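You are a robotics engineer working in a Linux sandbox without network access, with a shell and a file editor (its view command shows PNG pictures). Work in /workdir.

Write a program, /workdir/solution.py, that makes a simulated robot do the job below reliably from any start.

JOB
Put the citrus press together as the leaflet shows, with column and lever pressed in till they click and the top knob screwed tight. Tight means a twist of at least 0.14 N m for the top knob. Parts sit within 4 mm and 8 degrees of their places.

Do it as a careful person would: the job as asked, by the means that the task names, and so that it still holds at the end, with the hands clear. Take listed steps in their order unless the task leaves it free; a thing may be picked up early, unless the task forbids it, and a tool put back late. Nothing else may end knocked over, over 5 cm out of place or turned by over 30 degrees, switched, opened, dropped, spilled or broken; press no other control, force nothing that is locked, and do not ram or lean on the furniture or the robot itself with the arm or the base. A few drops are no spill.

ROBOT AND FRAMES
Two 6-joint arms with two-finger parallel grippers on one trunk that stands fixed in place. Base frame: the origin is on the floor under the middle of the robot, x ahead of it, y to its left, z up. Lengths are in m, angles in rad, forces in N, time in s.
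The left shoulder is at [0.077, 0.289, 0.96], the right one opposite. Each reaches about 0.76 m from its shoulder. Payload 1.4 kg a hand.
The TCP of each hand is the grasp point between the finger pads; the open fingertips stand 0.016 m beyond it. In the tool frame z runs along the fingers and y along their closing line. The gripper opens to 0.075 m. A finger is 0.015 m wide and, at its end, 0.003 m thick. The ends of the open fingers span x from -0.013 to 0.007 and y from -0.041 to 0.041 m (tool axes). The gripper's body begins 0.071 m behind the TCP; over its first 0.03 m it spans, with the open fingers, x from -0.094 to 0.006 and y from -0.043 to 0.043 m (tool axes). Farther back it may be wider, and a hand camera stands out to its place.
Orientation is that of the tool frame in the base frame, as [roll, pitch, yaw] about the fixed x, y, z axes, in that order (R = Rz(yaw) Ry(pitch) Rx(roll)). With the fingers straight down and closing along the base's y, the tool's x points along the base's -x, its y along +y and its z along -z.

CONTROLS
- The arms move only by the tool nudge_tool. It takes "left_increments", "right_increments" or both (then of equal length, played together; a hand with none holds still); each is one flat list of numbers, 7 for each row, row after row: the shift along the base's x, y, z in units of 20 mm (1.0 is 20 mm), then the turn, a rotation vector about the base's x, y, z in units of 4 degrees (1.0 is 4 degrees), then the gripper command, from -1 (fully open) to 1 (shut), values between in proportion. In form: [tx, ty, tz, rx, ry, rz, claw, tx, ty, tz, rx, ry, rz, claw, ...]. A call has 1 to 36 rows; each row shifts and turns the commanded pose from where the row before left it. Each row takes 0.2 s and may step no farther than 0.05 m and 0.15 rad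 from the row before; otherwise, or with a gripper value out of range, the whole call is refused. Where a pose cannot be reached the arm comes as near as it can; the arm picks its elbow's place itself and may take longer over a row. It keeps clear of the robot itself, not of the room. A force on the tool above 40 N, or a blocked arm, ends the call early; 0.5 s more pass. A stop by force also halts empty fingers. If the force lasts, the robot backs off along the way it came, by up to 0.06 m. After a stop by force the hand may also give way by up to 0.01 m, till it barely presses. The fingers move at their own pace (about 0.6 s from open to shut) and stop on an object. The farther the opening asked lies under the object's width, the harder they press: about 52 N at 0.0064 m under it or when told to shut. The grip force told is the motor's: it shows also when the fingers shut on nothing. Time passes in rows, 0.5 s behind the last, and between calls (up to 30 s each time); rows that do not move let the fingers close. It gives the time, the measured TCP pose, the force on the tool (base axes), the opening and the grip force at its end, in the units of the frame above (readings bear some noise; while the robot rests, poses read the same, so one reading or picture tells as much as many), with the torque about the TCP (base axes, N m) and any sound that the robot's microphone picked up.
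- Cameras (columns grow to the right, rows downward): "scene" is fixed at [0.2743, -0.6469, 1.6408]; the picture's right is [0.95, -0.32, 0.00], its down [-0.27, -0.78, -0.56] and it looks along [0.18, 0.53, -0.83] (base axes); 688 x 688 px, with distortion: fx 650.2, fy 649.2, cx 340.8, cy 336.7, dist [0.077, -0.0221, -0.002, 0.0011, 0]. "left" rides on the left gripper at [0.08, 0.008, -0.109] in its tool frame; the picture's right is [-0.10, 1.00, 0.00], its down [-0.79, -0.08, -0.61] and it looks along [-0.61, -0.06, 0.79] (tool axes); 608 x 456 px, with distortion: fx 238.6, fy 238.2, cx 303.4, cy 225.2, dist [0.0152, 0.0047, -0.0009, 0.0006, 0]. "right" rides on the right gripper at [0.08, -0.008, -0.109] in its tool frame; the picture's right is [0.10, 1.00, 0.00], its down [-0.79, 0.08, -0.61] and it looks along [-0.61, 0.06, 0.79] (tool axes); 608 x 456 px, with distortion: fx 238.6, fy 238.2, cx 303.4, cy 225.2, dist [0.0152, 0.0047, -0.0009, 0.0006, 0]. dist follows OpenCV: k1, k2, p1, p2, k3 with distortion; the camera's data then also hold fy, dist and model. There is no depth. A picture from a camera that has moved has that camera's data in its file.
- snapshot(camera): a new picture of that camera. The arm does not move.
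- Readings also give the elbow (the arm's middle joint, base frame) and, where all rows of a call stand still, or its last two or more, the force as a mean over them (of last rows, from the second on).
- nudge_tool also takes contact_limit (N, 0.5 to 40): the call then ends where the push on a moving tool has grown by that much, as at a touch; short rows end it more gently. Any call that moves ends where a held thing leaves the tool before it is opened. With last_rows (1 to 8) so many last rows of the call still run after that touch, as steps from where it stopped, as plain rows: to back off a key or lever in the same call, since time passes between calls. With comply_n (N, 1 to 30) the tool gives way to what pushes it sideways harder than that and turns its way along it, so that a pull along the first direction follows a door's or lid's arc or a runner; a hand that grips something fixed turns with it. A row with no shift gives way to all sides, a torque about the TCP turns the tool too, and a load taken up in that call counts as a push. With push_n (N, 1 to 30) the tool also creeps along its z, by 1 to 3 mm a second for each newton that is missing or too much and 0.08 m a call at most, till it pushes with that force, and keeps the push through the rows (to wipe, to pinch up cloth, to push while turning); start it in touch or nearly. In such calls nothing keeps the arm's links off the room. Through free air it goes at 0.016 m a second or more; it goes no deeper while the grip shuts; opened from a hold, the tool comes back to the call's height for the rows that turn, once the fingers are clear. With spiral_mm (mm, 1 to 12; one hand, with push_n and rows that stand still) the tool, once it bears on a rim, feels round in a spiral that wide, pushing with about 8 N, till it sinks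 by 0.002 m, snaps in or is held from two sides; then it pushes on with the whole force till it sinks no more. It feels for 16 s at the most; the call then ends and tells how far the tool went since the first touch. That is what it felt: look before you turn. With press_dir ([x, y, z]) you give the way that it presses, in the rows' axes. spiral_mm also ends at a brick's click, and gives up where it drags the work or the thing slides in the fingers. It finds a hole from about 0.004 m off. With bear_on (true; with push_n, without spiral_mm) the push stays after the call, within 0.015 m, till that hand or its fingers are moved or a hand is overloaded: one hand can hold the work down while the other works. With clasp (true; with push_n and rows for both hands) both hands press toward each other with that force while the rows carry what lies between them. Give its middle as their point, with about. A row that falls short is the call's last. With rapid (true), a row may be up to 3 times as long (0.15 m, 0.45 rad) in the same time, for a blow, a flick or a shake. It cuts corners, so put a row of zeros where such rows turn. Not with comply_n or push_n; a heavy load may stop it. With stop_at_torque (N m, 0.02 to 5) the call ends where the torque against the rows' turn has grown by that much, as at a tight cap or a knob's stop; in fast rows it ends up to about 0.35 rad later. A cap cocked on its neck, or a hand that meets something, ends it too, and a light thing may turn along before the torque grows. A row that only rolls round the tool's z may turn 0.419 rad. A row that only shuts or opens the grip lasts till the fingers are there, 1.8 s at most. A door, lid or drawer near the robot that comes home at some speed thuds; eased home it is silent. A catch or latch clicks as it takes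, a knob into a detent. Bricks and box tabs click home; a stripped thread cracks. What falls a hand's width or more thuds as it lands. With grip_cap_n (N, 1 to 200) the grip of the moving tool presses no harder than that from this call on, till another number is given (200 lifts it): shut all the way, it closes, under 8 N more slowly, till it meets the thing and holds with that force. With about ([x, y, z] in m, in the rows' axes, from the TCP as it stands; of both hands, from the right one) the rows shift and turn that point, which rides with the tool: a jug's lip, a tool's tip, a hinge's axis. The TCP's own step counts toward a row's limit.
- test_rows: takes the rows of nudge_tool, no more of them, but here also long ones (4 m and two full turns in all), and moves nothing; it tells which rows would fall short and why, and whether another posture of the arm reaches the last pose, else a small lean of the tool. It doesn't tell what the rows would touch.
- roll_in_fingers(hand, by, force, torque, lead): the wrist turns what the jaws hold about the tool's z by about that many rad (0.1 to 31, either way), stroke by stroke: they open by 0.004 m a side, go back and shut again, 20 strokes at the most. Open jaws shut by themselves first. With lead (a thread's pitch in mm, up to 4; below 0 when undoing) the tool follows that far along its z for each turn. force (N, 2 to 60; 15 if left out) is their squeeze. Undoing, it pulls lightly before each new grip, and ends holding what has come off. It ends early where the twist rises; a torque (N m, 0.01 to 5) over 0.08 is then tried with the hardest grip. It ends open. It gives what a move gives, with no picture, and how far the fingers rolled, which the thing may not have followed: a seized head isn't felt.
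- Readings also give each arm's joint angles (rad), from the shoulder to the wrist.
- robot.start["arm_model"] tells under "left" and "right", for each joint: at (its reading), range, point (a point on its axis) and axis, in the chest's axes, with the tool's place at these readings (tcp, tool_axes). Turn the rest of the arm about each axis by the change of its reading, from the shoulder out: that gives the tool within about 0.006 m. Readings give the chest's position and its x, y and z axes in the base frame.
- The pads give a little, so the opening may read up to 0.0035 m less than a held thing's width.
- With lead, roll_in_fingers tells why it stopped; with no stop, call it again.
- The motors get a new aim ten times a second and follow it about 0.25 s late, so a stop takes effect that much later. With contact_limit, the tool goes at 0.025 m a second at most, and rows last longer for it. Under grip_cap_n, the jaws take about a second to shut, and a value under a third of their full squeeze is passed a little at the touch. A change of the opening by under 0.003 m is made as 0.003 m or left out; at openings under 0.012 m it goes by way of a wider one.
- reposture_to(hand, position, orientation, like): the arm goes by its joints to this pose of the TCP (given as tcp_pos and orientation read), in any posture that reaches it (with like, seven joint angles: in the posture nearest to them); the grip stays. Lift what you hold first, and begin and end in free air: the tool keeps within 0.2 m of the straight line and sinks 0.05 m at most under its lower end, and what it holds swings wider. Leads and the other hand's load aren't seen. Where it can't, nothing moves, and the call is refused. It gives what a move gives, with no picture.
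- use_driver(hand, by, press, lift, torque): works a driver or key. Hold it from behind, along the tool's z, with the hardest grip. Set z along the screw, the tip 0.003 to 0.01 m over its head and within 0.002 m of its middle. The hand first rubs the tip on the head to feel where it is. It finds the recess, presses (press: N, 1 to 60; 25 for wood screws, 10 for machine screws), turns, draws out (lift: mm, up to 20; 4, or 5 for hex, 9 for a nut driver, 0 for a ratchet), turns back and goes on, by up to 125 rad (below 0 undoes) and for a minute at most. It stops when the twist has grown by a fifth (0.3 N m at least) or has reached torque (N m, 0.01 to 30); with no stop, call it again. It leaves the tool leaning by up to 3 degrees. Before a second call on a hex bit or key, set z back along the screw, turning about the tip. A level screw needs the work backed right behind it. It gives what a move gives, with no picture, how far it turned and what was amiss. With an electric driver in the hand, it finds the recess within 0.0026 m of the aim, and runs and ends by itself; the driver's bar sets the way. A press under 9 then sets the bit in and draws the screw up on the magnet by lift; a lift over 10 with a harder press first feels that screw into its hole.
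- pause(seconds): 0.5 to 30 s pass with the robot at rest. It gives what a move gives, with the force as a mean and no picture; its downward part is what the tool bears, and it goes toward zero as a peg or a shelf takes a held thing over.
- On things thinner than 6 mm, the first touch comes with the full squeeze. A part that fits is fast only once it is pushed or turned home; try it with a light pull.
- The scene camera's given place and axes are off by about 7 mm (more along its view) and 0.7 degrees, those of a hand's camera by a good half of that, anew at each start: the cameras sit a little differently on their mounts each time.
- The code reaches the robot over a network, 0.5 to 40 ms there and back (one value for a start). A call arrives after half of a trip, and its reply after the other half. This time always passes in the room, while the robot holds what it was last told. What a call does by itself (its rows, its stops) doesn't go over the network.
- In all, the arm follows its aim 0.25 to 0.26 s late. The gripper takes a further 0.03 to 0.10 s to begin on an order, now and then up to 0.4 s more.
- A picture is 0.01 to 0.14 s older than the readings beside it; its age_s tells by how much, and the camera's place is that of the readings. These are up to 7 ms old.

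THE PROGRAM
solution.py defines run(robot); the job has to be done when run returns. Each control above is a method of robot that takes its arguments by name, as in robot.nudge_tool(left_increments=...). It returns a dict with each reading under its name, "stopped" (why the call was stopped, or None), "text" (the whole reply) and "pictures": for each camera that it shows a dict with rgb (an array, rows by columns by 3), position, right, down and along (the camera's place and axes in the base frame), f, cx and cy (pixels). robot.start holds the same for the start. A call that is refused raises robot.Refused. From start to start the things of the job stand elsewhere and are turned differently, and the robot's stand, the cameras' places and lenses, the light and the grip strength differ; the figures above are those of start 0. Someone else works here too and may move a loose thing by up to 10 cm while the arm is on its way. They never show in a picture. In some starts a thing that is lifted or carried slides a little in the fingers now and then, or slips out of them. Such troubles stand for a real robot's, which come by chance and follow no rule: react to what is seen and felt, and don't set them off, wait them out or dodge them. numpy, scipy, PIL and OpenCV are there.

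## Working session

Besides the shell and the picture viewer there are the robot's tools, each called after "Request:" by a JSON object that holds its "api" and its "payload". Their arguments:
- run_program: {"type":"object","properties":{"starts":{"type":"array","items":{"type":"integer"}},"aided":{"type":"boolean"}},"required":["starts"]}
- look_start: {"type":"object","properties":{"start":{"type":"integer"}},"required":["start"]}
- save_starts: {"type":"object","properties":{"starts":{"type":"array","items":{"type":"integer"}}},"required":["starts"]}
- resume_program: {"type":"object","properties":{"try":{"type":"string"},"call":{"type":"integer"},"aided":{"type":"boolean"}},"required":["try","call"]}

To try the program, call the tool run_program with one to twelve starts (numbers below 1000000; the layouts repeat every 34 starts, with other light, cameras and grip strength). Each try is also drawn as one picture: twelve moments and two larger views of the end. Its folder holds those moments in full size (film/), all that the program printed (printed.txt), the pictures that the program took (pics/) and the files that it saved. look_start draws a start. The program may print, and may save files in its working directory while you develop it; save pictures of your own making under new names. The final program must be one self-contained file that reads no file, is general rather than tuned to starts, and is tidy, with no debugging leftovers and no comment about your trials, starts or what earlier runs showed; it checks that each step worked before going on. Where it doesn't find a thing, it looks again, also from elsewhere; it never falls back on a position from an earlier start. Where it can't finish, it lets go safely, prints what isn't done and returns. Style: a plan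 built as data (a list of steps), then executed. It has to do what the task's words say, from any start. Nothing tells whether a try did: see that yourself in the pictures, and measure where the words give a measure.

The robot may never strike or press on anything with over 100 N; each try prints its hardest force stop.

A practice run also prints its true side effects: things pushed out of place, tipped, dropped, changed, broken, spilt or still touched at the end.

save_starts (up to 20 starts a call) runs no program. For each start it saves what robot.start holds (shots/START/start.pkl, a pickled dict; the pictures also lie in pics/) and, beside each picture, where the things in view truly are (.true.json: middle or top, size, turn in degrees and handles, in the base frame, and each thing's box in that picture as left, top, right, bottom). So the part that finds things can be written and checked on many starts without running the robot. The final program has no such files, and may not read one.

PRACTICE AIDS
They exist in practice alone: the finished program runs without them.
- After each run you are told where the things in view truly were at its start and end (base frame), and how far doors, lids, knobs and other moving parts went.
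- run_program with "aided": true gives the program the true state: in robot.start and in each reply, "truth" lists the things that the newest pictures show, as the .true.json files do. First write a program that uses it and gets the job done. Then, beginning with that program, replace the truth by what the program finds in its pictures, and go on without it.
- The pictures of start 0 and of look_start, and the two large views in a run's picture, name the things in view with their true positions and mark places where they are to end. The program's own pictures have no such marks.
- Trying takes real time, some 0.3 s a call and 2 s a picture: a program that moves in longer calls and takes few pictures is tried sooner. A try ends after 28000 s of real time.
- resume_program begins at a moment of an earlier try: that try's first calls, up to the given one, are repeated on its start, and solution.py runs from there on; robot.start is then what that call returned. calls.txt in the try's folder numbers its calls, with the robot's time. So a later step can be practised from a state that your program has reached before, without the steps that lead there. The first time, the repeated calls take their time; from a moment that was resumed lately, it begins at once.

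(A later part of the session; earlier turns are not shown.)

```bash
cd /workdir; cat src/b_view.py; cat src/d_arm.py | sed -n 1,141p; cat dev/t16.py
```

```text
# ---------------------------------------------------------------- pictures

ORANGE, RED, BLACK, GREY, PAPER, NOT_WOOD = range(6)


def ramp(value, low, high):
    return np.clip((value - low) / (high - low), 0, 1)


class View:
    """One picture with its lens, and the edge maps drawn from it."""

    def __init__(self, camera, picture):
        self.camera = camera
        rgb = np.asarray(picture["rgb"], np.float32)
        self.height, self.width = rgb.shape[:2]
        self.focal = np.array([picture["f"], picture.get("fy", picture["f"])])
        self.middle = np.array([picture["cx"], picture["cy"]])
        self.lens = np.asarray(picture.get("dist", np.zeros(5)), float)
        u, _, vt = np.linalg.svd(np.array([picture[k] for k in ("right", "down", "along")]).T)
        self.told = pose(picture["position"], u @ vt)
        self.pose = self.told
        self.blocked = np.full((self.height, self.width), 9.0, np.float32)
        r, g, b = np.moveaxis(np.log(rgb + 22), 2, 0)
        chroma = cv2.GaussianBlur(np.dstack([2.2 * (r - g), 1.2 * (g - b)]), (0, 0), 0.8)
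        self.tones = np.dstack([cv2.GaussianBlur(0.4 * r + 0.45 * g + 0.15 * b, (0, 0), 0.55), chroma])
        self.light = cv2.GaussianBlur(((rgb + 14) / 269) ** 2.4, (0, 0), 0.55)
        self.maps, self.posture = {}, None

    def pixels(self, local):
        depth = np.maximum(local[..., 2], 0.01)
        x, y = local[..., 0] / depth, local[..., 1] / depth
        k1, k2, p1, p2, k3 = self.lens
        r2 = np.minimum(x * x + y * y, 2.8 if self.camera != "scene" else 1.0)
        gain = 1 + r2 * (k1 + r2 * (k2 + r2 * k3))
        bent = np.stack([x * gain + 2 * p1 * x * y + p2 * (r2 + 2 * x * x),
                         y * gain + p1 * (r2 + 2 * y * y) + 2 * p2 * x * y], -1)
        return bent * self.focal + self.middle

    def project(self, points):
        return self.pixels(carry(inv(self.pose), points))

    def depth(self, points):
        return (points - self.pose[:3, 3]) @ self.pose[:3, 2]

    def on_table(self):
        """Where each pixel's ray meets the level of the table top."""
        grid = np.dstack(np.meshgrid(np.arange(self.width), np.arange(self.height))).astype(float)
        flat = (grid - self.middle) / self.focal
        for _ in range(3):
            flat -= (self.pixels(np.dstack([flat, np.ones(flat.shape[:2])])) - grid) / self.focal
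        rays = flat @ self.pose[:3, :2].T + self.pose[:3, 2]
        return self.pose[:2, 3] + rays[..., :2] * (TABLE_TOP - self.pose[2, 3]) / np.minimum(rays[..., 2:], -0.01)

    def cells(self, pixels):
        return np.moveaxis(np.round(np.clip(pixels, 0, [self.width - 1, self.height - 1])).astype(int), -1, 0)

    def shows(self, points, border=3):
        pixels, depth = self.project(points), self.depth(points)
        u, v = self.cells(pixels)
        inside = ((pixels >= border) & (pixels < [self.width - border, self.height - border])).all(-1)
        return inside & (depth > 0.02) & (depth < self.blocked[v, u])

    def block(self, pieces, balls):
        """Note how far one sees at each pixel before the robot's own meshes and balls are in the way."""
        patches = []
        for mesh, T in pieces:
            corners = carry(T, mesh.points)[mesh.faces]
            depth = self.depth(corners)
            ahead = depth.max(1) > 0.012
            patches += zip(depth[ahead].min(1), self.project(corners[ahead]))
        around = np.arange(12) * np.pi / 6
        for centre, radius in zip(*balls):
            ray = unit(centre - self.pose[:3, 3])
            side = unit(np.cross(ray, self.pose[:3, 1] + 0.01))
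            if self.depth(centre) > radius:
                rim = centre + 1.1 * radius * (np.outer(np.cos(around), side) + np.outer(np.sin(around), np.cross(ray, side)))
                patches.append((self.depth(centre) - radius, self.project(rim)))
        self.blocked[:] = 9.0
        for depth, outline in sorted(patches, key=lambda patch: -patch[0]):
            cv2.fillConvexPoly(self.blocked, np.round(np.clip(outline, -3000, 3000)).astype(np.int32), float(depth))
        self.blocked = cv2.erode(self.blocked, cv2.getStructuringElement(cv2.MORPH_ELLIPSE, (7, 7)))

    @cached_property
    def tints(self):
        """How far each pixel belongs to each colour class, judged against the wood around it."""
        spots = self.on_table()
        free = (self.blocked > 8).astype(np.float32)
        sample = self.tones[((spots > TABLE_MIDDLE[0]) & (spots < TABLE_MIDDLE[1])).all(2) & (free > 0)][::5]
        sample = sample[(sample[:, 1] > 0.12) & (sample[:, 1] < 0.75) & (sample[:, 2] > 0.15)]
        if len(sample) < 100:
            return None
        wood = np.median(sample, 0)
        for width in (0.2, 0.15, 0.15):
            like = np.exp(-0.5 * (((sample - wood) / [2 * width, width, width]) ** 2).sum(1))
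            wood = like @ sample / like.sum()
        for reach in (40, 14):
            like = (np.exp(-0.5 * (((self.tones - wood) / [0.22, 0.09, 0.09]) ** 2).sum(2)) * free).astype(np.float32)
            wood = ((cv2.GaussianBlur(self.tones * like[..., None], (0, 0), reach) + 0.02 * wood)
                    / (cv2.GaussianBlur(like, (0, 0), reach)[..., None] + 0.02))
        bright, red, yellow = np.moveaxis(self.tones - wood, 2, 0)
        odd = ramp(np.sqrt((bright / 0.2) ** 2 + (red / 0.12) ** 2 + (yellow / 0.1) ** 2), 0.6, 1.4)
        warm, orange = ramp(red, 0.2, 0.45), ramp(yellow - 0.1 * red, -0.04, 0.04)
        return np.dstack([warm * orange, warm * (1 - orange), (1 - warm) * ramp(-bright, 0.3, 0.65), (1 - warm) * odd,
                          ramp(bright, -0.1, 0.15) * ramp(-red, 0.1, 0.2), odd]).astype(np.float16)

    def clear_of(self, pieces):
        """The pixels that show none of these meshes."""
        covered = np.zeros((self.height, self.width), np.uint8)
        for mesh, T in pieces:
            corners = carry(T, mesh.points)[mesh.faces[mesh.facing(carry(inv(T), self.pose[:3, 3]))]]
            for outline in np.round(np.clip(self.project(corners[self.depth(corners).min(1) > 0.012]), -3000, 3000)):
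                cv2.fillConvexPoly(covered, outline.astype(np.int32), 1)
        return cv2.dilate(covered, np.ones((5, 5), np.uint8)) == 0

    def edge_maps(self, spread):
        """How clearly an edge runs past each pixel, for eight directions of its normal."""
        if 0 not in self.maps:
            gx, gy = (cv2.Sobel(self.tones, cv2.CV_32F, *d) / 8 for d in ((1, 0), (0, 1)))
            xx, xy, yy = (cv2.GaussianBlur((a * b).sum(2), (0, 0), 0.6) for a, b in ((gx, gx), (gx, gy), (gy, gy)))
            size = np.sqrt((xx - yy) ** 2 + 4 * xy * xy) + 1e-9
            clear = size / (size + 0.035 ** 2) * size / (xx + yy + 1e-9)
            self.maps[0] = np.stack([
                (255 * clear * np.maximum(((xx - yy) * np.cos(a) + 2 * xy * np.sin(a)) / size, 0) ** 2).astype(np.uint8)
                for a in np.arange(8) * np.pi / 4])
        if spread not in self.maps:
            disc = cv2.getStructuringElement(cv2.MORPH_ELLIPSE, (2 * spread + 1,) * 2)
            self.maps[spread] = np.stack([cv2.GaussianBlur(cv2.dilate(m, disc), (0, 0), 0.7 * spread)
                                          for m in self.maps[0]])
        return self.maps[spread]

    def trace(self, mesh, T, covers=(), spacing=3.0):
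        """Points along the lines that the mesh at pose T draws in this picture, as a Trace."""
        eye = carry(inv(T), self.pose[:3, 3])
        edges = mesh.contour(eye)
        ends = self.project(carry(T, mesh.points[edges]))
        length = np.minimum(np.linalg.norm(ends[:, 1] - ends[:, 0], axis=1), 900) + 1e-9
        total = np.cumsum(length)
        run = np.arange(spacing / 2, total[-1] if len(total) else 0, spacing)
        which = np.searchsorted(total, run)
        part = 1 - (total[which] - run) / length[which]
        edges = edges[which]
        a, b = mesh.points[edges[:, 0]], mesh.points[edges[:, 1]]
        trace = Trace(points=a + (b - a) * part[:, None], along=unit(b - a), edges=edges, part=part)
        world = carry(T, trace.points)
        keep = self.shows(world)
        for cover, at in [(mesh, T), *covers]:
            if keep.any():
                back = inv(at)
                keep[keep] = ~cover.hides(carry(back, self.pose[:3, 3]), carry(back, world[keep]))
        return trace.only(keep)

    def place(self, trace, T):
        """A trace's pixels and edge normals, and how the pixels move with a twist of the mesh about T's origin."""
        world = carry(T, trace.points)
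        local = carry(inv(self.pose), world)
        pixels = self.pixels(local)
        slope = np.stack([(self.pixels(local + d) - pixels) / 1e-5 for d in self.pose[:3, :3] * 1e-5], -1)
        along = unit(np.einsum("nij,nj->ni", slope, trace.along @ T[:3, :3].T))
        return pixels, along[:, ::-1] * [1, -1], np.dstack([slope, np.cross((world - T[:3, 3])[:, None], slope)])

    def strength(self, pixels, normals, spread):
        """How clearly an edge with the given normal runs within the spread of each pixel."""
        bins = np.round(np.arctan2(normals[..., 1], normals[..., 0]) * 8 / np.pi).astype(int) % 8
        u, v = self.cells(pixels)
        return self.edge_maps(spread)[bins, v, u] / 255

    def crossings(self, pixels, normals, reach, width=1):
        """The edges met along each normal, in a band of some width: their offsets in pixels and their clearness (four each)."""
        steps = np.arange(-reach - 2.5, reach + 2.6, 0.5)
        line = pixels[:, None] + steps[:, None] * normals[:, None]
        along = (normals[:, ::-1] * [1, -1])[:, None]
        band, light = (np.array([cv2.remap(layer, (line + 1.2 * k * along).astype(np.float32), None, cv2.INTER_CUBIC,
                                           borderMode=cv2.BORDER_REPLICATE) for k in range(-width, width + 1)])
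                       for layer in (self.tones, self.light))
        mean, light = band.mean(0)[:, 3:-3], light.mean(0)
        rise = np.linalg.norm(mean[:, 2:] - mean[:, :-2], axis=2)
        slant = np.linalg.norm(band[-width:].mean(0) - band[:width].mean(0), axis=2)[:, 5:-5] / (1.2 * width + 1.2)
        mid = rise[:, 1:-1]
        clear = mid ** 2 / (mid ** 2 + 0.04 ** 2) * np.exp(-3 * (slant / (mid + 1e-6)) ** 2) * np.minimum(mid / 0.25, 1) ** 0.3
        clear *= (mid > rise[:, :-2]) & (mid >= rise[:, 2:]) & (mid > 0.015)
        best = np.argsort(-clear, axis=1)[:, :4]
        clear = np.take_along_axis(clear, best, 1)
        return np.where(clear > 0, steps[0] + 0.5 * steepest(light, best + 5), 0), clear


def steepest(light, near):
    """Where profiles of linear light are steepest near the given samples. A lens blurs in linear light, so edges lie there."""
    rows, window = np.arange(len(light))[:, None, None], near[..., None] + np.arange(-4, 5)
    slope = light[rows, window + 1] - light[rows, window - 1]
    slope = (slope * (slope[:, :, 4] / (light[rows[..., 0], near] + 0.01) ** 2)[:, :, None]).sum(-1)
    left, mid, right = slope[..., :-2], slope[..., 1:-1], slope[..., 2:]
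    peak = (mid >= left) & (mid >= right)
    places = np.arange(-3, 4) + np.where(peak, 0.5 * (left - right) / np.minimum(left - 2 * mid + right, -1e-12), 9)
    place = np.take_along_axis(places, abs(places).argmin(-1)[..., None], -1)[..., 0]
    return near + np.where(peak.any(-1), place, np.sign(right - left)[..., 3])


class Trace:
    def __init__(self, **columns):
        self.__dict__.update(columns)

    def __len__(self):
        return len(self.points)

    def only(self, keep):
        return Trace(**{name: column[keep] for name, column in self.__dict__.items()})


def matched(offsets, clear, width):
    """For each point the likeliest offset and its weight, for a model that is right to within the width."""
    vote = clear * np.exp(-0.5 * (offsets / width) ** 2)
    best = vote.argmax(1)[:, None]
    return np.take_along_axis(offsets, best, 1)[:, 0], vote.max(1) / (vote.sum(1) + 0.12)


def lever_arm(offset):
    """Turns a twist about one point into the same twist about a point at this offset from it."""
    return np.block([[np.eye(3), -skew(offset)], [np.zeros((3, 3)), np.eye(3)]])


def spread_of(shifts, turns):
    return np.diag(np.r_[np.broadcast_to(shifts, 3) * MM, np.broadcast_to(turns, 3) * DEG] ** 2)


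class Fit:
    """The twist that lays a mesh's lines onto a picture's edges, given where the mesh is expected and how surely."""

    def __init__(self, view, mesh, T, doubt, covers=()):
        self.view, self.mesh, self.expected, self.doubt, self.covers = view, mesh, T, doubt, covers
        self.twist, self.left, self.support, self.surprise, self.seen = np.zeros(6), doubt, 0.0, 0.0, 0
        self.prior = np.linalg.inv(doubt)
        self.trace = view.trace(mesh, T, covers)
        if len(self.trace) < 12:
            return
        self.seen = len(self.trace)
        pixels, normals, motion = view.place(self.trace, T)
        across = np.einsum("ni,nij->nj", normals, motion)
        blur = np.sqrt(np.percentile(np.einsum("ni,ij,nj->n", across, doubt, across), 85))
        starts = self.guesses(pixels, normals, motion, blur) if blur > 1.3 else [self.twist]
        tries = [self.refined(twist, self.trace, (2.0, 1.2, 0.8)) for twist in starts]
        twist = max(tries, key=lambda one: one[2] - self.penalty(one[0]))[0]
        self.trace = view.trace(mesh, nudged(T, twist), covers, 2.5)
        self.seen = len(self.trace)
        if self.seen >= 12:
            self.twist, self.left, self.support = self.refined(twist, self.trace, (1.2, 0.9, 0.8, 0.8))
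            self.surprise = np.sqrt(self.twist @ self.prior @ self.twist)

    @property
    def pose(self):
        return nudged(self.expected, self.twist)

    def penalty(self, twists):
        return 0.006 * np.einsum("...i,ij,...j->...", twists, self.prior, twists)

    def guesses(self, pixels, normals, motion, blur):
        """A few twists to start from, found by drawing ever closer round the best of many."""
        chance = np.random.default_rng(0)
        some = slice(None, None, 1 + len(pixels) // 150)
        root = np.linalg.cholesky(self.doubt)
        kept, scale = np.zeros((1, 6)), 1.5
        while True:
            count = 4000 if blur * scale > 12 else 900
            twists = np.vstack([kept, kept[chance.integers(len(kept), size=count)] + scale * chance.normal(size=(count, 6)) @ root.T])
            moved = pixels[some] + np.einsum("nij,kj->kni", motion[some], twists)
            spread = max(k for k in (1, 2, 3, 5) if k <= max(blur * scale / 3.5, 1))
            order = np.argsort(self.penalty(twists) - self.view.strength(moved, normals[some], spread).mean(1))[:250]
            chosen = [order[0]]
            for k in order:
                apart = np.sqrt((((moved[chosen] - moved[k]) * normals[some]).sum(2) ** 2).mean(1))
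                if apart.min() > 0.9 * spread and len(chosen) < 8:
                    chosen.append(k)
            kept, scale = twists[chosen], scale / 2.6
            if blur * scale < 1.2:
                return [np.zeros(6), *kept[:4]]

    def refined(self, twist, trace, widths):
        centre = carry(self.expected, trace.points.mean(0))
        away = centre - self.view.pose[:3, 3]
        floor = spread_of(0.1 + 0.4 * np.linalg.norm(away), 0.15)
        floor[:3, :3] += np.outer(away, away) * 0.004 ** 2
        back = lever_arm(self.expected[:3, 3] - centre)
        for width in widths:
            pixels, normals, motion = self.view.place(trace, nudged(self.expected, twist))
            offsets, clear = self.view.crossings(pixels, normals, int(2 * width + 1.5), self.mesh.grain)
            miss, weight = matched(offsets, clear, width)
            rows = np.einsum("ni,nij->nj", normals, motion)
            weighted = rows.T * weight / (1.5 * max(width, 1) ** 2)
            soften = np.linalg.inv(np.eye(6) + weighted @ rows @ back @ floor @ back.T)
            left = np.linalg.inv(self.prior + soften @ weighted @ rows)
            twist = left @ soften @ weighted @ (miss + rows @ twist)
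        return twist, (left + left.T) / 2, (clear * np.exp(-0.5 * (offsets / 0.9) ** 2)).max(1).mean()


# ---------------------------------------------------------------- the arms' geometry

SHOULDER = {"left": np.array([0.06, 0.3, 0.96]), "right": np.array([0.06, -0.3, 0.96])}
UPPER_ARM, FOREARM, FOREARM_BEND, WRIST = 0.264, np.hypot(0.245, 0.06), np.arctan2(0.245, 0.06), 0.074
FLANGE = np.array([0.044, 0.0, 0.1663])
JOINT_LOW = np.array([-2.0, -1.2, 0.46, -1.536, -1.536, -2.059])
JOINT_HIGH = np.array([2.0, 2.059, 3.054, 1.536, 1.536, 2.059])
LENS = np.array([0.08, 0.0, -0.109])
FULL_OPEN = 0.075


def turning(axis, angle):
    c, s = np.cos(angle), np.sin(angle)
    out = np.zeros(np.shape(angle) + (3, 3))
    i, j = (axis + 1) % 3, (axis + 2) % 3
    out[..., axis, axis], out[..., i, i], out[..., j, j], out[..., j, i], out[..., i, j] = 1, c, c, s, -s
    return out


def skeleton(hand, q):
    """For joint angles of any batch shape: the places of shoulder, elbow and wrist joints, two link axes and the tool."""
    q = np.moveaxis(np.asarray(q, float), -1, 0)
    swing = turning(2, q[0])
    fore = q[1] + q[2] - np.pi / 2
    pitched = swing @ turning(1, fore + q[3])

    def leaning(angle):
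        return swing[..., 0] * np.sin(angle)[..., None] + UP * np.cos(angle)[..., None]

    shoulder = SHOULDER[hand] + 0.02 * swing[..., 0]
    elbow = shoulder + UPPER_ARM * leaning(q[1])
    wrist = elbow + FOREARM * leaning(fore + FOREARM_BEND)
    knuckle = wrist + WRIST * pitched[..., 0]
    tool = np.zeros(q.shape[1:] + (4, 4))
    tool[..., :3, :3] = pitched @ turning(2, q[4]) @ turning(0, q[5]) @ turning(1, np.pi / 2)
    tool[..., :3, 3], tool[..., 3, 3] = knuckle + tool[..., :3, :3] @ FLANGE, 1
    return shoulder, elbow, wrist, knuckle, leaning(fore), pitched[..., 2], tool


def forward(hand, q):
    return skeleton(hand, q)[-1]


def backward(hand, tool):
    """The joint angles for tool poses of any batch shape; NaN where the arm is too short."""
    axes = tool[..., :3, :3]
    x, y, z = np.moveaxis(tool[..., :3, 3] - axes @ FLANGE - SHOULDER[hand], -1, 0)
    swing = np.arctan2(y, x)
    local = turning(2, -swing) @ axes
    yaw = np.arcsin(np.clip(local[..., 1, 2], -1, 1))
    pitch = np.arctan2(-local[..., 2, 2], local[..., 0, 2])
    roll = np.arctan2(local[..., 1, 0], local[..., 1, 1])
    out, up = np.hypot(x, y) - 0.02 - WRIST * np.cos(pitch), z + WRIST * np.sin(pitch)
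    cosine = (out * out + up * up - UPPER_ARM ** 2 - FOREARM ** 2) / (2 * UPPER_ARM * FOREARM)
    bend = np.arccos(np.where(abs(cosine) <= 1, cosine, np.nan))
    lift = np.arctan2(out, up) - np.arctan2(FOREARM * np.sin(bend), UPPER_ARM + FOREARM * np.cos(bend))
    elbow = bend - FOREARM_BEND + np.pi / 2
    return np.stack([swing, lift, elbow, wrap(pitch - lift - elbow + np.pi / 2), yaw, roll], -1)


def leeway(q):
    """How far the tightest joint is from its stop; negative where the pose can't be taken."""
    return np.nan_to_num(np.minimum(q - JOINT_LOW, JOINT_HIGH - q).min(-1), nan=-1.0)


def jacobian(hand, q):
    tools = forward(hand, q + np.vstack([np.zeros(6), np.eye(6) * 1e-5]))
    return np.array([twist_between(tools[0], T) for T in tools[1:]]).T / 1e-5


def aimed(azimuth, tilt):
    """Tool axes with the fingers down, leaning out by the tilt toward the azimuth; the camera is on the near side."""
    return turning(2, azimuth) @ turning(1, -np.asarray(tilt)) * [-1, 1, -1]


def placed(tool, points):
    """Points given in the tool frame, for tool poses of any batch shape."""
    return points @ np.swapaxes(tool[..., :3, :3], -1, -2) + tool[..., None, :3, 3]


def link_balls(hand, q):
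    """Balls that cover the links from the shoulder to the gripper's motor: centres and radii."""
    shoulder, elbow, wrist, knuckle, fore, yaw_axis, tool = skeleton(hand, q)
    crook = elbow + 0.055 * fore
    balls = [(shoulder + (elbow - shoulder) * u, 0.045) for u in np.linspace(0, 1, 7)]
    balls += [(crook + (wrist - crook) * u, 0.04) for u in np.linspace(0, 1, 7)]
    balls += [(knuckle + yaw_axis * d, 0.039) for d in (0.0, 0.035, 0.07)] + [((wrist + knuckle) / 2 + yaw_axis * 0.035, 0.042)]
    balls += [(knuckle + tool[..., :3, 2] * d, 0.037) for d in (0.025, 0.05)]
    return np.stack([c for c, _ in balls], -2), np.array([r for _, r in balls])


def holding_torques(hand, q, load):
    """What gravity asks of the joints, with a load in kg at the fingers."""
    shoulder, elbow, wrist, knuckle, _, yaw_axis, tool = skeleton(hand, q)
    pitch_axis = turning(2, q[..., 0])[..., 1]
    masses = [(1.3, (shoulder + elbow) / 2), (1.0, (elbow + wrist) / 2), (0.5, (wrist + knuckle) / 2),
              (0.9, knuckle + 0.056 * tool[..., :3, 2]), (load, tool[..., :3, 3])]
    torques = [sum(m * (np.cross(at - joint, -9.81 * UP) * axis).sum(-1) for m, at in masses[i:]) for i, (joint, axis)
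               in enumerate([(shoulder, pitch_axis), (elbow, pitch_axis), (wrist, pitch_axis), (knuckle, yaw_axis)])]
    return np.stack([0 * torques[0], *torques, 0 * torques[0]], -1)


def nominal_mount(hand):
    side = 1 if hand == "left" else -1
    along = unit(np.array([-0.6093, -0.0598 * side, 0.7907]))
    down = unit(np.cross(along, (-0.0976 * side, 0.9952, 0)))
    return pose(LENS + (0, 0.008 * side, 0), np.c_[np.cross(down, along), down, along])


def finger_outline(z):
    """At a depth along the fingers (mm): the rear edge's x, and how far the inner and outer faces stand off."""
    depths = (-67, -49, -42, -30, -11, 16)
    return (np.interp(z, depths, values) for values in
            ((-93, -93, -70, -49, -27.6, -5.4), (5.2, 4.2, 3.5, 2.3, 0.5, 0), (25, 24, 20.4, 15.3, 7.3, 2.6)))


def finger_points(depths):
    points = []
    for z in depths:
        rear, inner, outer = finger_outline(z)
        for u in np.linspace(0, 1, 4 if z > 8 else 6 if z > -8 else 8):
            points += [(6.8 + u * (rear - 6.8), y, z) for y in (inner, outer + u * (inner + 2.6 - outer))]
    return np.array(points) * MM


@lru_cache(None)
def gripper_balls(opening, fine):
    """Points on the fingers, the gripper's body and its camera in the tool frame, and a radius for each."""
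    finger = finger_points((16, 12.5, 9, 5, 1, -3, -8, -13, -19, -26, -34, -42, -49, -60) if fine else (16, 2, -25, -49))
    finger = (finger if fine else finger[np.r_[0:2, 6:10, 18:22, 34:38, 50:52]]) + (0, opening / 2, 0)
    wide = max(0.043, opening / 2 + 0.025)
    body = [(x, y, -0.071) for x in np.linspace(-0.094, 0.006, 11 if fine else 3) for y in np.linspace(-0.043, 0.043, 11 if fine else 7)]
    body += [(x, y, z) for x in (-0.094, -0.044, 0.006) for y in (-wide, -0.02, 0, 0.02, wide) for z in (-0.075, -0.101)[:1 + fine]]
    mount = nominal_mount("left")
    camera = carry(mount, list(itertools.product((-0.011, 0.011), (-0.011, 0.011), (-0.025, -0.003))))
    camera = np.vstack([camera, camera * (1, -1, 1)])
    bar = [(x, 0, -0.124) for x in np.linspace(0, 0.085, 7)]
    points = np.vstack([finger, finger * (1, -1, 1), body, camera, bar])
    return points, np.r_[np.zeros(len(points) - 23), np.full(16, 0.003), np.full(7, 0.009)]
from lib import *
R='/workdir/runs/'+sys.argv[1]+'/o/'; name=sys.argv[2]; ims=[]
_sg=Belief.sight
def sg(B,view,n,need=0.33):
    h=B.carrier[name]; a=inv(B.pose('base'))@B.pose(name); l=B.local[name].copy(); f=_sg(B,view,n,need)
    print('   ',n,f.seen,'%.2f/%.1f'%(f.support,f.surprise),'tw',np.r_[f.twist[:3]*1e3,f.twist[3:]/DEG],'-> moves',tw(a,inv(B.pose('base'))@B.pose(name)),'inhand',tw(l,B.local[name])[:3]); return f
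Belief.sight=sg
for f in sys.argv[3:]:
    r,v,_=state(glob.glob(R+f.zfill(4)+'_*.pkl')[0]); r.missed=dict.fromkeys(PARTS,0); B=r.belief
    print(f,v.camera,'sd',np.sqrt(np.diag(B.between(name,'base')[1]))*[1e3,1e3,1e3,57,57,57])
    F=r.study(v,[name,'base']); v.pose=B.pose(v.camera+' camera')
    ims.append(draw(v,[(v.project(carry(B.pose(n),f.trace.points)),(0,255,0)) for n,f in F.items() if f.seen],1)[:340])
sheet(ims,2)
```

```bash
cd /workdir; for s in 0 1 7 14 21 28; do echo == $s; grep -E "SNAG|END|STOPPED" runs/035_start$s/log.txt | cut -c1-140; done
```

```text
== 0
 450.5 SNAG the ring arm jams
 727.0 SNAG no way to bring the knob to its seat
 757.7 SNAG no way to bring the knob to its seat
 788.4 SNAG no way to bring the knob to its seat
 818.8 SNAG no way to bring the knob to its seat
 849.1 SNAG no way to bring the knob to its seat
1254.7 END cpu 203 wall 1588 calls 689 MB 621
== 1
 419.2 SNAG the fingers did not close on the funnel
1022.1 END cpu 171 wall 1312 calls 570 MB 673
== 7
 846.4 END cpu 134 wall 1073 calls 491 MB 654
== 14
 540.3 SNAG the fingers did not close on the head
 583.3 SNAG the fingers did not close on the head
 622.0 SNAG the head is not where it was
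 658.0 SNAG the fingers did not close on the head
1154.1 END cpu 190 wall 1423 calls 637 MB 673
== 21
 254.0 SNAG the column does not go in
 355.3 SNAG the column does not go in
 481.7 SNAG the column does not go in
 613.7 SNAG the fingers do not get round the cup
 783.2 SNAG the spacer does not go in
 860.8 SNAG the spacer jams
 990.8 SNAG the ring arm jams
1026.0 SNAG the ring arm jams
1260.6 SNAG the fingers did not close on the head
1306.3 SNAG the fingers did not close on the head
1426.5 SNAG no way to bring the buffer to its seat
1429.6 SNAG no way to bring the buffer to its seat
1432.5 SNAG no way to bring the buffer to its seat
1435.5 SNAG no way to bring the buffer to its seat
1438.4 SNAG no way to bring the buffer to its seat
1441.3 SNAG no way to bring the buffer to its seat
1444.4 SNAG no way to bring the buffer to its seat
1447.4 SNAG no way to bring the buffer to its seat
1447.4 STOPPED the buffer gives too much trouble
1462.2 END cpu 191 wall 1646 calls 932 MB 571
== 28
 165.5 SNAG out of reach
 448.9 SNAG stopped in row 8 (right hand): the held thing left the tool; the commanded pose is now the measured one
 597.6 SNAG the strainer slipped out of the fingers
 729.5 SNAG the fingers did not close on the head
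 778.7 SNAG the fingers did not close on the head
1279.9 END cpu 213 wall 1650 calls 728 MB 552
```

```bash
cd /workdir; W=0 dev/lg 035_start0 "===== knob" 40; echo; W=0 dev/lg 035_start21 "===== buffer" 30
```

```text
 727.0 ===== knob
 727.0 SNAG no way to bring the knob to its seat
 757.7 admit knob [715.7 -88.1 752. ] up [0. 0. 1.] calls 0
 757.7 search done calls 0
 757.7 SNAG no way to bring the knob to its seat
 788.4 admit knob [715.5 -88.4 752. ] up [0. 0. 1.] calls 0
 788.4 search done calls 0
 788.4 SNAG no way to bring the knob to its seat
 818.8 admit knob [715.6 -88.1 752. ] up [0. 0. 1.] calls 0
 818.8 search done calls 0
 818.8 SNAG no way to bring the knob to its seat
 849.1 admit knob [715.6 -88.2 752. ] up [0. 0. 1.] calls 0
 849.1 search done calls 0
 849.1 SNAG no way to bring the knob to its seat
 878.5 admit knob [715.7 -88.3 752. ] up [0. 0. 1.] calls 0
 878.5 search done calls 0
 878.5 best knob right skew 0 cost 2.6 final True w 36 at [-0. 10. 25.] pick (44, 55) place (27, 55) [511.3 -94. ] calls 0
 889.5 settle True [-0.9 1.4 -0.5 -0.1 0.2 0.1] bias [0. 0. 0. 0. 0. 0.] calls 0
 890.9 settle True [-0.4 -0.6 1.2 0.1 0.1 -0. ] bias [0. 0. 0. 0. 0. 0.] calls 0
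 893.4 take knob opening 35.0 inhand [-0. -0.7 0.9 1. -1.2 -0. ] F [ 6.8 1.5 -2.3] dz 5.8 calls 9
 893.4 best knob right skew 0 cost 0.0 final True w 36 at [-0. 9.3 25.9] pick (46, 56) place (27, 54) [511.4 -93.9] calls 0
 905.2 watch True [-83.6 200.8 25.4] calls 1
 906.7 settle True [-0.6 0.6 0.9 0.1 -0.3 0.1] bias [-0.4 3.9 -4.2 2.8 0.4 -0.9] calls 1
 907.8 z 11 off [ 1.1 -0.3 12.4 0.1 -0.1 0.1] F [ 0.5 0.6 -0.2] push 0
 908.8 z 10 off [ 0.5 0.2 11. 0.1 -0.1 -0.3] F [-1.1 -0.5 3.5] push 2
 909.7 z 10 off [-0. -0.4 7.6 -0.3 0.3 0.4] F [-1.1 -1.4 2.3] push 3
 910.6 z 0 off [-0.1 0.6 7.8 0.1 -0.2 0.3] F [ 1. -0.2 4.7] push 4
 915.4 z 0 off [-0.1 0.3 7.5 -0.1 0.1 0.4] F 
 915.4 sweep ('right', (-90, 50), array([ 0., -2., 13.]), 180, 45) cpu 3.7
 928.5 settle True [-0.1 -0.4 -0.8 0.1 0.4 0.1] bias [ 0.7 0.7 -0.3 2. -0.5 -0.3] calls 0
 928.5 to go 36.064212923240554
 977.3 settle True [-0.3 0.9 -1.9 -0. -0. 0.2] bias [ 0.7 0.7 -0.3 2. -0.5 -0.3] calls 0
 977.3 to go 27.620630113249216
1027.5 settle True [ 0.2 0.2 -1.9 -0.2 0. -0.1] bias [ 0.4 -1.3 -1. 3.4 0.8 0.2] calls 1
1027.5 to go 17.796330457885986
1084.8 settle True [ 0.9 -0.5 -0.9 -0.2 0.2 0.1] bias [ 0.4 -1.3 -1. 3.4 0.8 0.2] calls 0
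1084.8 to go 10.99463207158231
1146.7 settle False [-0.4 -1.2 -2.1 -0.2 0.3 0.1] bias [-1.7 -6.2 -3.6 9.6 3.5 2. ] calls 2
1146.7 to go 1.5810471005499878
1154.1 tight True 0.12 0.44 8.800000000000011

1410.7 ===== buffer
1410.7 by_table buffer left cost 4.7 calls 0
1410.7 best buffer left skew 0 cost 4.7 final False w 34 at [-0. 7.5 22.5] pick (-56, 45) place (-50, 45) [387.2 -69.7] calls 0
1421.2 settle True [-0.6 0.5 0.3 -0.3 0. 0.1] bias [0. 0. 0. 0. 0. 0.] calls 0
1422.8 settle True [ 0.2 -0.3 -0.8 -0. 0.2 -0.1] bias [0. 0. 0. 0. 0. 0.] calls 0
1426.5 take buffer opening 32.8 inhand [ 0. 1.5 -5.4 0.6 0.1 -0.1] F [13.5 -2.4 -1.6] dz 4.8 calls 10
1426.5 SNAG no way to bring the buffer to its seat
1429.6 SNAG no way to bring the buffer to its seat
1432.5 SNAG no way to bring the buffer to its seat
1435.5 SNAG no way to bring the buffer to its seat
1438.4 SNAG no way to bring the buffer to its seat
1441.3 SNAG no way to bring the buffer to its seat
1444.4 SNAG no way to bring the buffer to its seat
1447.4 SNAG no way to bring the buffer to its seat
1447.4 STOPPED the buffer gives too much trouble
1452.3 settle True [-0.7 0. -1.5 -0.2 0.2 -0.2] bias [ 1.3 1.9 -0.4 5.2 -2.1 1.5] calls 1
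1462.2 END wall 1646 calls 932 MB 571
```

```bash
cd /workdir; W=150 dev/lg 035_start21 "===== buffer" 14; ls runs/035_start21/o | tail -8
```

```text
1410.7 ===== buffer
1410.7 look 891 scene lea:0.86/0.3 bas:0.71/0.1 hea:0.46/0.5 rin:0.53/0.1 fun:0.64/0.1 str:0.43/0.1 col!:0.16/0.1 lev:0.69/0.1 spa:0.77/0.1 spr!:0.32/
1410.7 by_table buffer left cost 4.7 calls 0
1410.7 best buffer left skew 0 cost 4.7 final False w 34 at [-0. 7.5 22.5] pick (-56, 45) place (-50, 45) [387.2 -69.7] calls 0
1419.7 look 895 left lea:0.57/3.5 bas:0.74/1.3 hea:0.59/1.4 rin:0.73/0.5 fun:0.59/0.3 str:0.71/0.6 cup:0.75/0.7 col!:0.30/0.7 spr:0.55/0.4 spa:0.66/0.
1421.2 settle True [-0.6 0.5 0.3 -0.3 0. 0.1] bias [0. 0. 0. 0. 0. 0.] calls 0
1421.2 look 897 left lea:0.87/0.5 bas:0.74/0.5 hea:0.56/1.0 rin:0.69/0.3 buf:0.76/0.5 fun:0.70/0.4 cup:0.78/0.3 str:0.78/0.5 col!:0.31/0.5 spr:0.55/0.
1422.8 settle True [ 0.2 -0.3 -0.8 -0. 0.2 -0.1] bias [0. 0. 0. 0. 0. 0.] calls 0
1426.5 look 901 left lea:0.70/1.1 bas:0.74/2.2 hea:0.61/1.2 rin:0.74/0.7 fun:0.60/0.5 cup:0.65/0.9 str:0.77/0.4 col:0.34/0.4 buf:0.75/1.1 spr:0.55/0.3
1426.5 take buffer opening 32.8 inhand [ 0. 1.5 -5.4 0.6 0.1 -0.1] F [13.5 -2.4 -1.6] dz 4.8 calls 10
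1426.5 SNAG no way to bring the buffer to its seat
1429.6 look 904 scene lea:0.87/0.3 bas:0.71/0.1 hea:0.50/0.4 rin:0.56/0.1 fun:0.64/0.1 str:0.46/0.1 col!:0.16/0.1 lev:0.73/0.1 spr:0.39/0.1 spa:0.79/0
1429.6 SNAG no way to bring the buffer to its seat
1432.5 look 907 scene lea:0.87/0.3 bas:0.72/0.1 hea:0.51/0.3 rin:0.57/0.1 fun:0.64/0.1 str:0.45/0.1 col!:0.16/0.1 lev:0.73/0.1 spr:0.37/0.1 spa:0.79/0
0919_scene.jpg
0919_scene.pkl
0922_scene.jpg
0922_scene.pkl
0924_left.jpg
0924_left.pkl
0931_left.jpg
0931_left.pkl
```

```bash
cd /workdir; W=130 dev/lg 035_start21 "===== column" 110 | cut -c1-130
```

```text
 143.1 ===== column
 143.1 look 58 scene lea:0.73/2.6 hea:0.55/0.3 bas:0.61/0.4 fun:0.62/0.4 rin:0.63/1.0 str:0.69/0.7 cup:0.59/0.8 spa:0.77/0.2 lev:0
 143.1 best column left skew 0 cost 0.8 final True w 20 at [ 0. -21. 108.8] pick (-86, 0) place (-76, 90) [ 583.8 -238.7] calls 0
 154.4 look 62 left lea:0.91/2.5 rin:0.82/3.2 col:0.80/0.4 spr:0.48/0.8 spa:0.71/1.7
 156.1 settle True [ 0.3 0.2 1.4 -0. -0.1 -0.1] bias [0. 0. 0. 0. 0. 0.] calls 0
 156.1 look 64 left lea:0.81/2.2 rin:0.66/4.6 col:0.76/0.6 spa:0.62/2.3 spr:0.49/0.5
 158.4 settle True [-0.2 -0.6 -0.6 -0.2 0.1 -0.1] bias [-1.3 -0.5 -1.1 -0.4 -1. 1. ] calls 1
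 160.9 look 69 left lea:0.88/2.3 rin:0.81/1.8 col:0.81/0.7 spa:0.78/0.7 spr:0.49/0.5
 160.9 take column opening 19.5 inhand [-0. 1.2 -0.8 0.3 -0.1 0. ] F [ 5.1 -3.3 -4.4] dz 11.2 calls 11
 160.9 best column left skew 0 cost 0.0 final True w 20 at [ -0. -19.8 107.9] pick (-85, 0) place (-76, 90) [ 583.8 -238.7] calls 
 167.1 look 71 left lea:0.72/5.3 col:0.75/0.2 hea:0.78/1.8
 172.9 watch True [-198.9 -74.8 55.5] calls 1
 172.9 look 74 right lea:0.74/3.5 bas:0.66/1.4 col:0.79/3.3 rin:0.74/1.1 spa:0.73/0.8 kno:0.68/0.2 buf:0.90/0.3
 172.9 look 75 left lea:0.73/2.0 col:0.81/0.3 hea:0.58/0.9 str:0.75/0.4 fun:0.62/0.7
 176.1 settle True [ 0.8 0. -0.8 0.1 0.1 -0. ] bias [ 0.8 5.9 -10.6 -13.1 -1.6 -2. ] calls 3
 177.1 z 26 off [ 0.4 -1.1 27.4 -0.1 0.2 0.2] F [-1.9 2.4 -1.6] push 0
 178.0 z 21 off [ 0.9 -0.8 27.2 -0.3 -0.4 -0. ] F [ 4.6 -3.9 -0.6] push 2
 179.0 z 21 off [ 0.9 -1. 27. -0.4 -0.4 -0.2] F [ 2.2 -2. -0.4] push 3
 180.7 z 21 off [-0.6 -0.3 27.6 -0.5 -0.5 -0.1] F [ 4.3 -3.3 -0.6] push 3
 183.0 z 21 off [-2.7 -2.1 26.4 -0.5 -0.3 -0.5] F [ 3.6 -2.8 1.7] push 3
 185.6 z 21 off [-2.3 -1.9 27.7 -0.7 -0.5 -0.7] F [ 7.8 -5.3 -0.4] push 4
 189.4 z 21 off [ 0.1 -0.1 27.4 -0.8 -0.6 -0.7] F [ 4.5 -3.3 1.5] push 4
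 191.9 z 21 off [ 0. 0.4 27. -0.8 -0.5 -0.6] F [-1.4 1.1 3.6] push 6
 192.9 look 88 right lea:0.78/1.4 bas:0.68/0.6 col:0.82/4.1 rin:0.72/0.3 spa:0.75/0.5 kno:0.69/0.1 buf:0.84/0.2
 192.9 look 89 left lea:0.74/2.2 col:0.72/1.2 hea:0.48/2.2 str:0.68/0.7 fun:0.63/1.1
 195.4 settle True [ 0.4 0.1 1.7 -0. -0.1 0. ] bias [ 5. 2.3 -1.4 -14.8 -3.2 -4.2] calls 2
 196.5 z 26 off [-0.9 -0.1 26.1 0. 0.4 0.1] F [-9.7 7.7 0.2] push 0
 197.5 z 21 off [-0.2 0.3 25.9 -0.2 -0.1 -0.3] F [-1.7 1. 1.3] push 2
 198.4 z 21 off [-0.2 -0.5 25.7 -0.3 -0.1 -0.4] F [-2.3 2.3 1.8] push 3
 200.2 z 21 off [ 0.1 -0.6 26.5 -0.4 -0.1 -0.3] F [-0.5 -0.2 0.3] push 3
 202.3 z 21 off [-0. -0.2 26.2 -0.3 -0.1 -0.4] F [ 2.9 -2.8 0.1] push 3
 204.9 z 21 off [-1.2 -1.1 26.7 -0.6 -0.2 -0.4] F [ 7.5 -5.5 -0.1] push 4
 208.7 z 21 off [-0.2 0.6 25.5 -0.6 -0.3 -0.7] F [-6. 5.1 3.2] push 4
 211.2 z 21 off [ 0. -0.3 25.5 -0.7 -0.3 -0.8] F [ 0.6 -0.5 5.2] push 6
 212.2 look 101 right lea:0.80/1.2 bas:0.66/0.6 col:0.84/5.2 rin:0.75/0.5 spa:0.72/0.4 kno:0.63/0.3 buf:0.80/0.3
 212.2 look 102 left lea:0.71/3.6 col:0.75/4.3 hea:0.59/1.1 str!:0.30/0.2 fun:0.58/3.1
 216.1 settle True [-0. -0.1 -0.9 0. 0.1 -0.1] bias [ 3.6 10.3 -20.3 -2.3 -4.1 -4.9] calls 4
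 217.1 z 26 off [-0.1 -0.1 26.5 0. 0. -0.1] F [-7.4 4.5 0.1] push 0
 218.0 z 21 off [ 0.2 -1.1 24.8 0. 0.2 -0.2] F [-4.2 4.1 1.4] push 2
 219.0 z 21 off [ 1.1 -1.1 26.6 -0.3 -0.3 -0.2] F [10.4 -8.5 -1.9] push 3
 220.9 z 21 off [-0.8 -0.5 26.5 -0.2 -0. -0.3] F [ 8.7 -6.8 -1.4] push 3
 223.2 z 21 off [-0.2 2. 25. -0.1 -0.1 -0.3] F [ 0.2 -1.5 1.6] push 3
 225.8 z 21 off [-1.4 -1. 24.7 -0.3 -0.1 -0.7] F [-12.1 10.1 4.5] push 4
 229.5 z 21 off [ 0.2 1.6 24.9 -0.4 -0.1 -0.6] F [-5.2 5.3 2.5] push 4
 232.1 z 21 off [-0.4 -1.3 25.3 -0.6 -0.3 -0.7] F [-2.9 1.7 3.2] push 6
 233.0 look 116 right lea:0.77/1.4 bas:0.67/0.7 rin:0.74/0.6 col:0.84/4.7 spa:0.75/0.5 kno:0.66/0.6 buf:0.81/0.3
 233.0 look 117 left lea:0.73/1.5 col:0.74/4.2 hea:0.46/1.2 str:0.52/0.2 fun:0.66/1.0
 237.1 settle True [-0.2 -1.1 -1.7 0.1 0.1 0.3] bias [ 2.3 8.9 -20. -4.6 -1.9 -5.1] calls 4
 238.1 z 26 off [ 0.1 0.6 27.1 0. 0.2 -0. ] F [-3. 2.8 -1.9] push 0
 239.1 z 21 off [-0.1 -0.2 25. -0.2 -0.1 -0. ] F [ 1.9 -1.7 -1.5] push 2
 240.0 z 21 off [-0.1 -0.5 25. -0.3 -0.2 -0.1] F [ 1.5 -1.6 0.8] push 3
 241.8 z 21 off [ 0.7 1.5 24.7 -0. 0.1 -0. ] F [0.6 0. 3. ] push 3
 244.0 z 21 off [ 1.1 -0.6 25.6 -0.3 -0.3 -0.4] F [ 2.8 -2.1 0.8] push 3
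 246.6 z 21 off [ 0.7 0.2 25.3 -0.4 -0.3 -0.1] F [ 2.1 -1.1 1.2] push 4
 250.5 z 21 off [-0.8 -0.6 24.2 -0.2 -0.1 -0.2] F [-2. 3.2 4.3] push 4
 253.1 z 21 off [-0.9 -1. 25.2 -0.6 -0.6 -0.6] F [-2.9 1.8 4.7] push 6
 254.0 SNAG the column does not go in
 259.7 look 134 scene lea:0.70/2.9 bas:0.69/0.3 hea:0.55/0.2 str:0.72/0.4 cup:0.60/0.5 spa:0.78/0.1 lev:0.67/0.6 col!:0.29/2.0 fun
 261.4 best column left skew 0 cost 0.6 final True w 20 at [ -0.7 -19.2 109.7] pick (-81, 90) place (-81, 91) [ 583.8 -238.7] call
 262.6 look 137 left lea:0.69/3.8 col:0.77/1.0
 268.1 watch True [-198.8 -74.6 55.7] calls 1
 268.1 look 140 right lea:0.84/2.0 bas:0.69/0.9 col:0.81/5.2 rin:0.76/0.7 spa:0.70/0.4 kno:0.67/0.3 buf:0.85/0.1
 268.1 look 141 left lea:0.77/1.0 col:0.76/4.0 hea:0.65/1.7 str:0.49/0.6 fun:0.50/1.3
 272.2 settle True [ 0.2 0. -1.6 0.2 0.3 0. ] bias [ -1.2 -4.6 4.3 -10.2 0.4 0.1] calls 4
 273.2 z 26 off [-1.1 -0.1 25.6 0.1 0.2 0. ] F [ 0.7 -0.1 -1.2] push 0
 274.1 z 21 off [ 0.2 1. 25.4 0.1 -0. -0.1] F [-3.3 3.3 0.8] push 2
 275.1 z 21 off [-0.4 -0.6 25.6 -0. -0. -0.1] F [-3.2 3.6 1.3] push 3
 276.9 z 21 off [ 1.1 -1.2 26.9 -0.5 -0.4 -0.3] F [ 7.6 -6.9 -0.4] push 3
 279.0 z 21 off [ 0.6 0.3 26.3 -0.1 -0.1 0. ] F [ 3.7 -2.8 -0.3] push 3
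 281.6 z 21 off [ 0.4 1.2 25.9 -0.1 -0.3 -0. ] F [ 0.7 -1.3 0.8] push 4
 285.3 z 21 off [-1.1 -1.7 25.8 -0.6 -0.5 0. ] F [0.9 0.4 2.6] push 4
 287.9 z 21 off [-0.4 -1.3 25.8 -0.6 -0.7 -0.1] F [-3.9 3.3 4.6] push 6
 288.9 look 155 right lea:0.80/1.4 bas:0.69/0.7 rin:0.73/0.6 col:0.84/4.5 spa:0.71/0.4 kno:0.62/0.6 buf:0.84/0.2
 288.9 look 156 left lea:0.75/4.3 col:0.76/4.3 hea:0.51/1.7 fun:0.69/0.3 str:0.49/0.2
 293.9 settle True [ 0.8 -0. 0.1 -0. 0.1 0.3] bias [ 0.8 -3.1 0.3 -13.3 -1.4 0.3] calls 5
 295.1 z 26 off [-1.1 -1.1 27.6 -0. 0. 0.2] F [-6.3 5.6 -0.8] push 0
 296.0 z 21 off [-0.3 1.3 25.3 0.1 -0. -0. ] F [1.1 0.4 0.2] push 2
 297.0 z 21 off [-0.5 0.4 25.2 -0. -0.2 -0.2] F [-0.4 0.5 0.8] push 3
 298.7 z 21 off [ 0.8 -1. 26.8 -0.2 -0.1 -0.3] F [ 8.6 -6.5 -1.9] push 3
 300.9 z 21 off [ 0. -1.3 27.2 -0.3 -0.4 -0.3] F [11.2 -8.4 -3.7] push 3
 303.4 z 21 off [-2.2 -1. 26.5 -0.2 -0.2 -0.4] F [ 7.9 -4.1 -1.4] push 4
 307.2 z 21 off [-0. 0.1 25.2 -0.4 -0.2 -0.2] F [-5. 3.8 2.9] push 4
 309.8 z 21 off [-1.6 -1.6 25.4 -0.8 -0.8 -0.4] F [-6.9 5.2 5. ] push 6
 310.7 look 171 right lea:0.85/0.4 bas:0.69/0.5 rin:0.74/0.2 col:0.87/4.2 spa:0.73/0.3 kno:0.64/0.1 buf:0.88/0.1
 310.7 look 172 left lea:0.76/4.1 col:0.76/4.2 hea:0.72/0.7 str:0.48/0.4 fun:0.59/0.5
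 315.6 settle False [-0.3 -2.4 10. -0.8 -0.7 -0.2] bias [ 1.8 -2.6 -9.9 -7.8 -1.3 -0.8] calls 5
 317.8 z 26 off [ 2.6 0.1 31.5 -0.2 -0.5 0. ] F [ 0.7 0.1 -1.5] push 0
 318.7 z 21 off [-1.1 0.6 26.9 0. 0.2 -0.1] F [ 4.8 -2.7 -2.5] push 2
 319.7 z 21 off [-1.5 -0.2 25.7 0.1 0.3 -0.1] F [-8.8 6.7 3.1] push 3
 321.5 z 21 off [-1.2 -0.8 25.9 -0. 0.1 -0.4] F [-10.7 8.5 2.8] push 3
 323.7 z 21 off [ 0.9 0.3 26.7 -0.3 -0.1 -0.3] F [ 1.3 -0.7 0. ] push 3
 326.3 z 21 off [ 0.1 -0.1 25.7 -0.1 -0.1 -0.2] F [-7.5 4.7 3.1] push 4
 330.0 z 21 off [-0.3 -1.9 26.3 -0.5 -0.6 -0.3] F [ 0.1 -0.1 1.8] push 4
 332.6 z 21 off [ 0.6 0.4 26.2 -0.4 -0.4 -0.2] F [-7.1 4.4 3.7] push 6
 333.5 look 187 right lea:0.82/0.9 bas:0.68/0.6 rin:0.73/0.4 col:0.84/4.6 spa:0.70/0.5 kno:0.62/0.5 buf:0.85/0.1
 333.5 look 188 left lea:0.73/2.0 col:0.77/4.0 hea:0.62/0.6 str:0.62/0.7 fun:0.66/0.6
 338.4 settle True [-0.5 0. 1.2 -0.1 -0. -0. ] bias [ 1.3 -5.4 -4.8 -13. -3.3 -2.2] calls 5
 339.6 z 26 off [ 0. -1.4 32.4 -0.3 -0.4 -0.1] F [ 3. -2.3 -2.4] push 0
 340.6 z 21 off [-3. 0.5 25.2 0.4 0.5 -0.1] F [ 7.7 -5.3 -4.5] push 2
 341.6 z 21 off [ 0.8 2. 23.5 0. 0.4 -0.1] F [-12.5 9.3 3.1] push 3
 343.3 z 21 off [ 0.3 -0.9 25.3 -0.5 -0.2 -0.2] F [ 5. -3.5 -0.7] push 3
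 345.5 z 21 off [ 0.4 -0.1 24.6 -0.1 -0.2 -0.1] F [-0.4 0.9 0.2] push 3
 348.0 z 21 off [-0.7 0.2 24.3 -0.4 -0. -0.2] F [-4. 3.5 1.9] push 4
 351.8 z 21 off [-0.6 -1. 24.2 -0.4 0.1 -0.2] F [-4.6 4.3 2.9] push 4
 354.4 z 21 off [ 1. 0.8 24.2 -0.7 -0.4 -0.2] F [-8.4 6.5 5.5] push 6
 355.3 SNAG the column does not go in
 361.0 look 206 scene lea:0.75/1.9 bas:0.68/0.2 hea:0.55/0.1 str:0.73/0.3 fun:0.58/0.6 cup:0.61/0.5 spa:0.77/0.1 lev:0.68/0.5 col!
 362.6 by_table column left cost 2.1 calls 0
 362.6 best column left skew 0 cost 2.1 final False w 20 at [ -0.8 -19.4 109.8] pick (-81, 89) place (-72, 0) [367.3 167.9] calls 
 370.4 look 209 left lea:0.99/0.4 rin:0.82/3.5 col:0.82/1.2 spr:0.56/0.4
```

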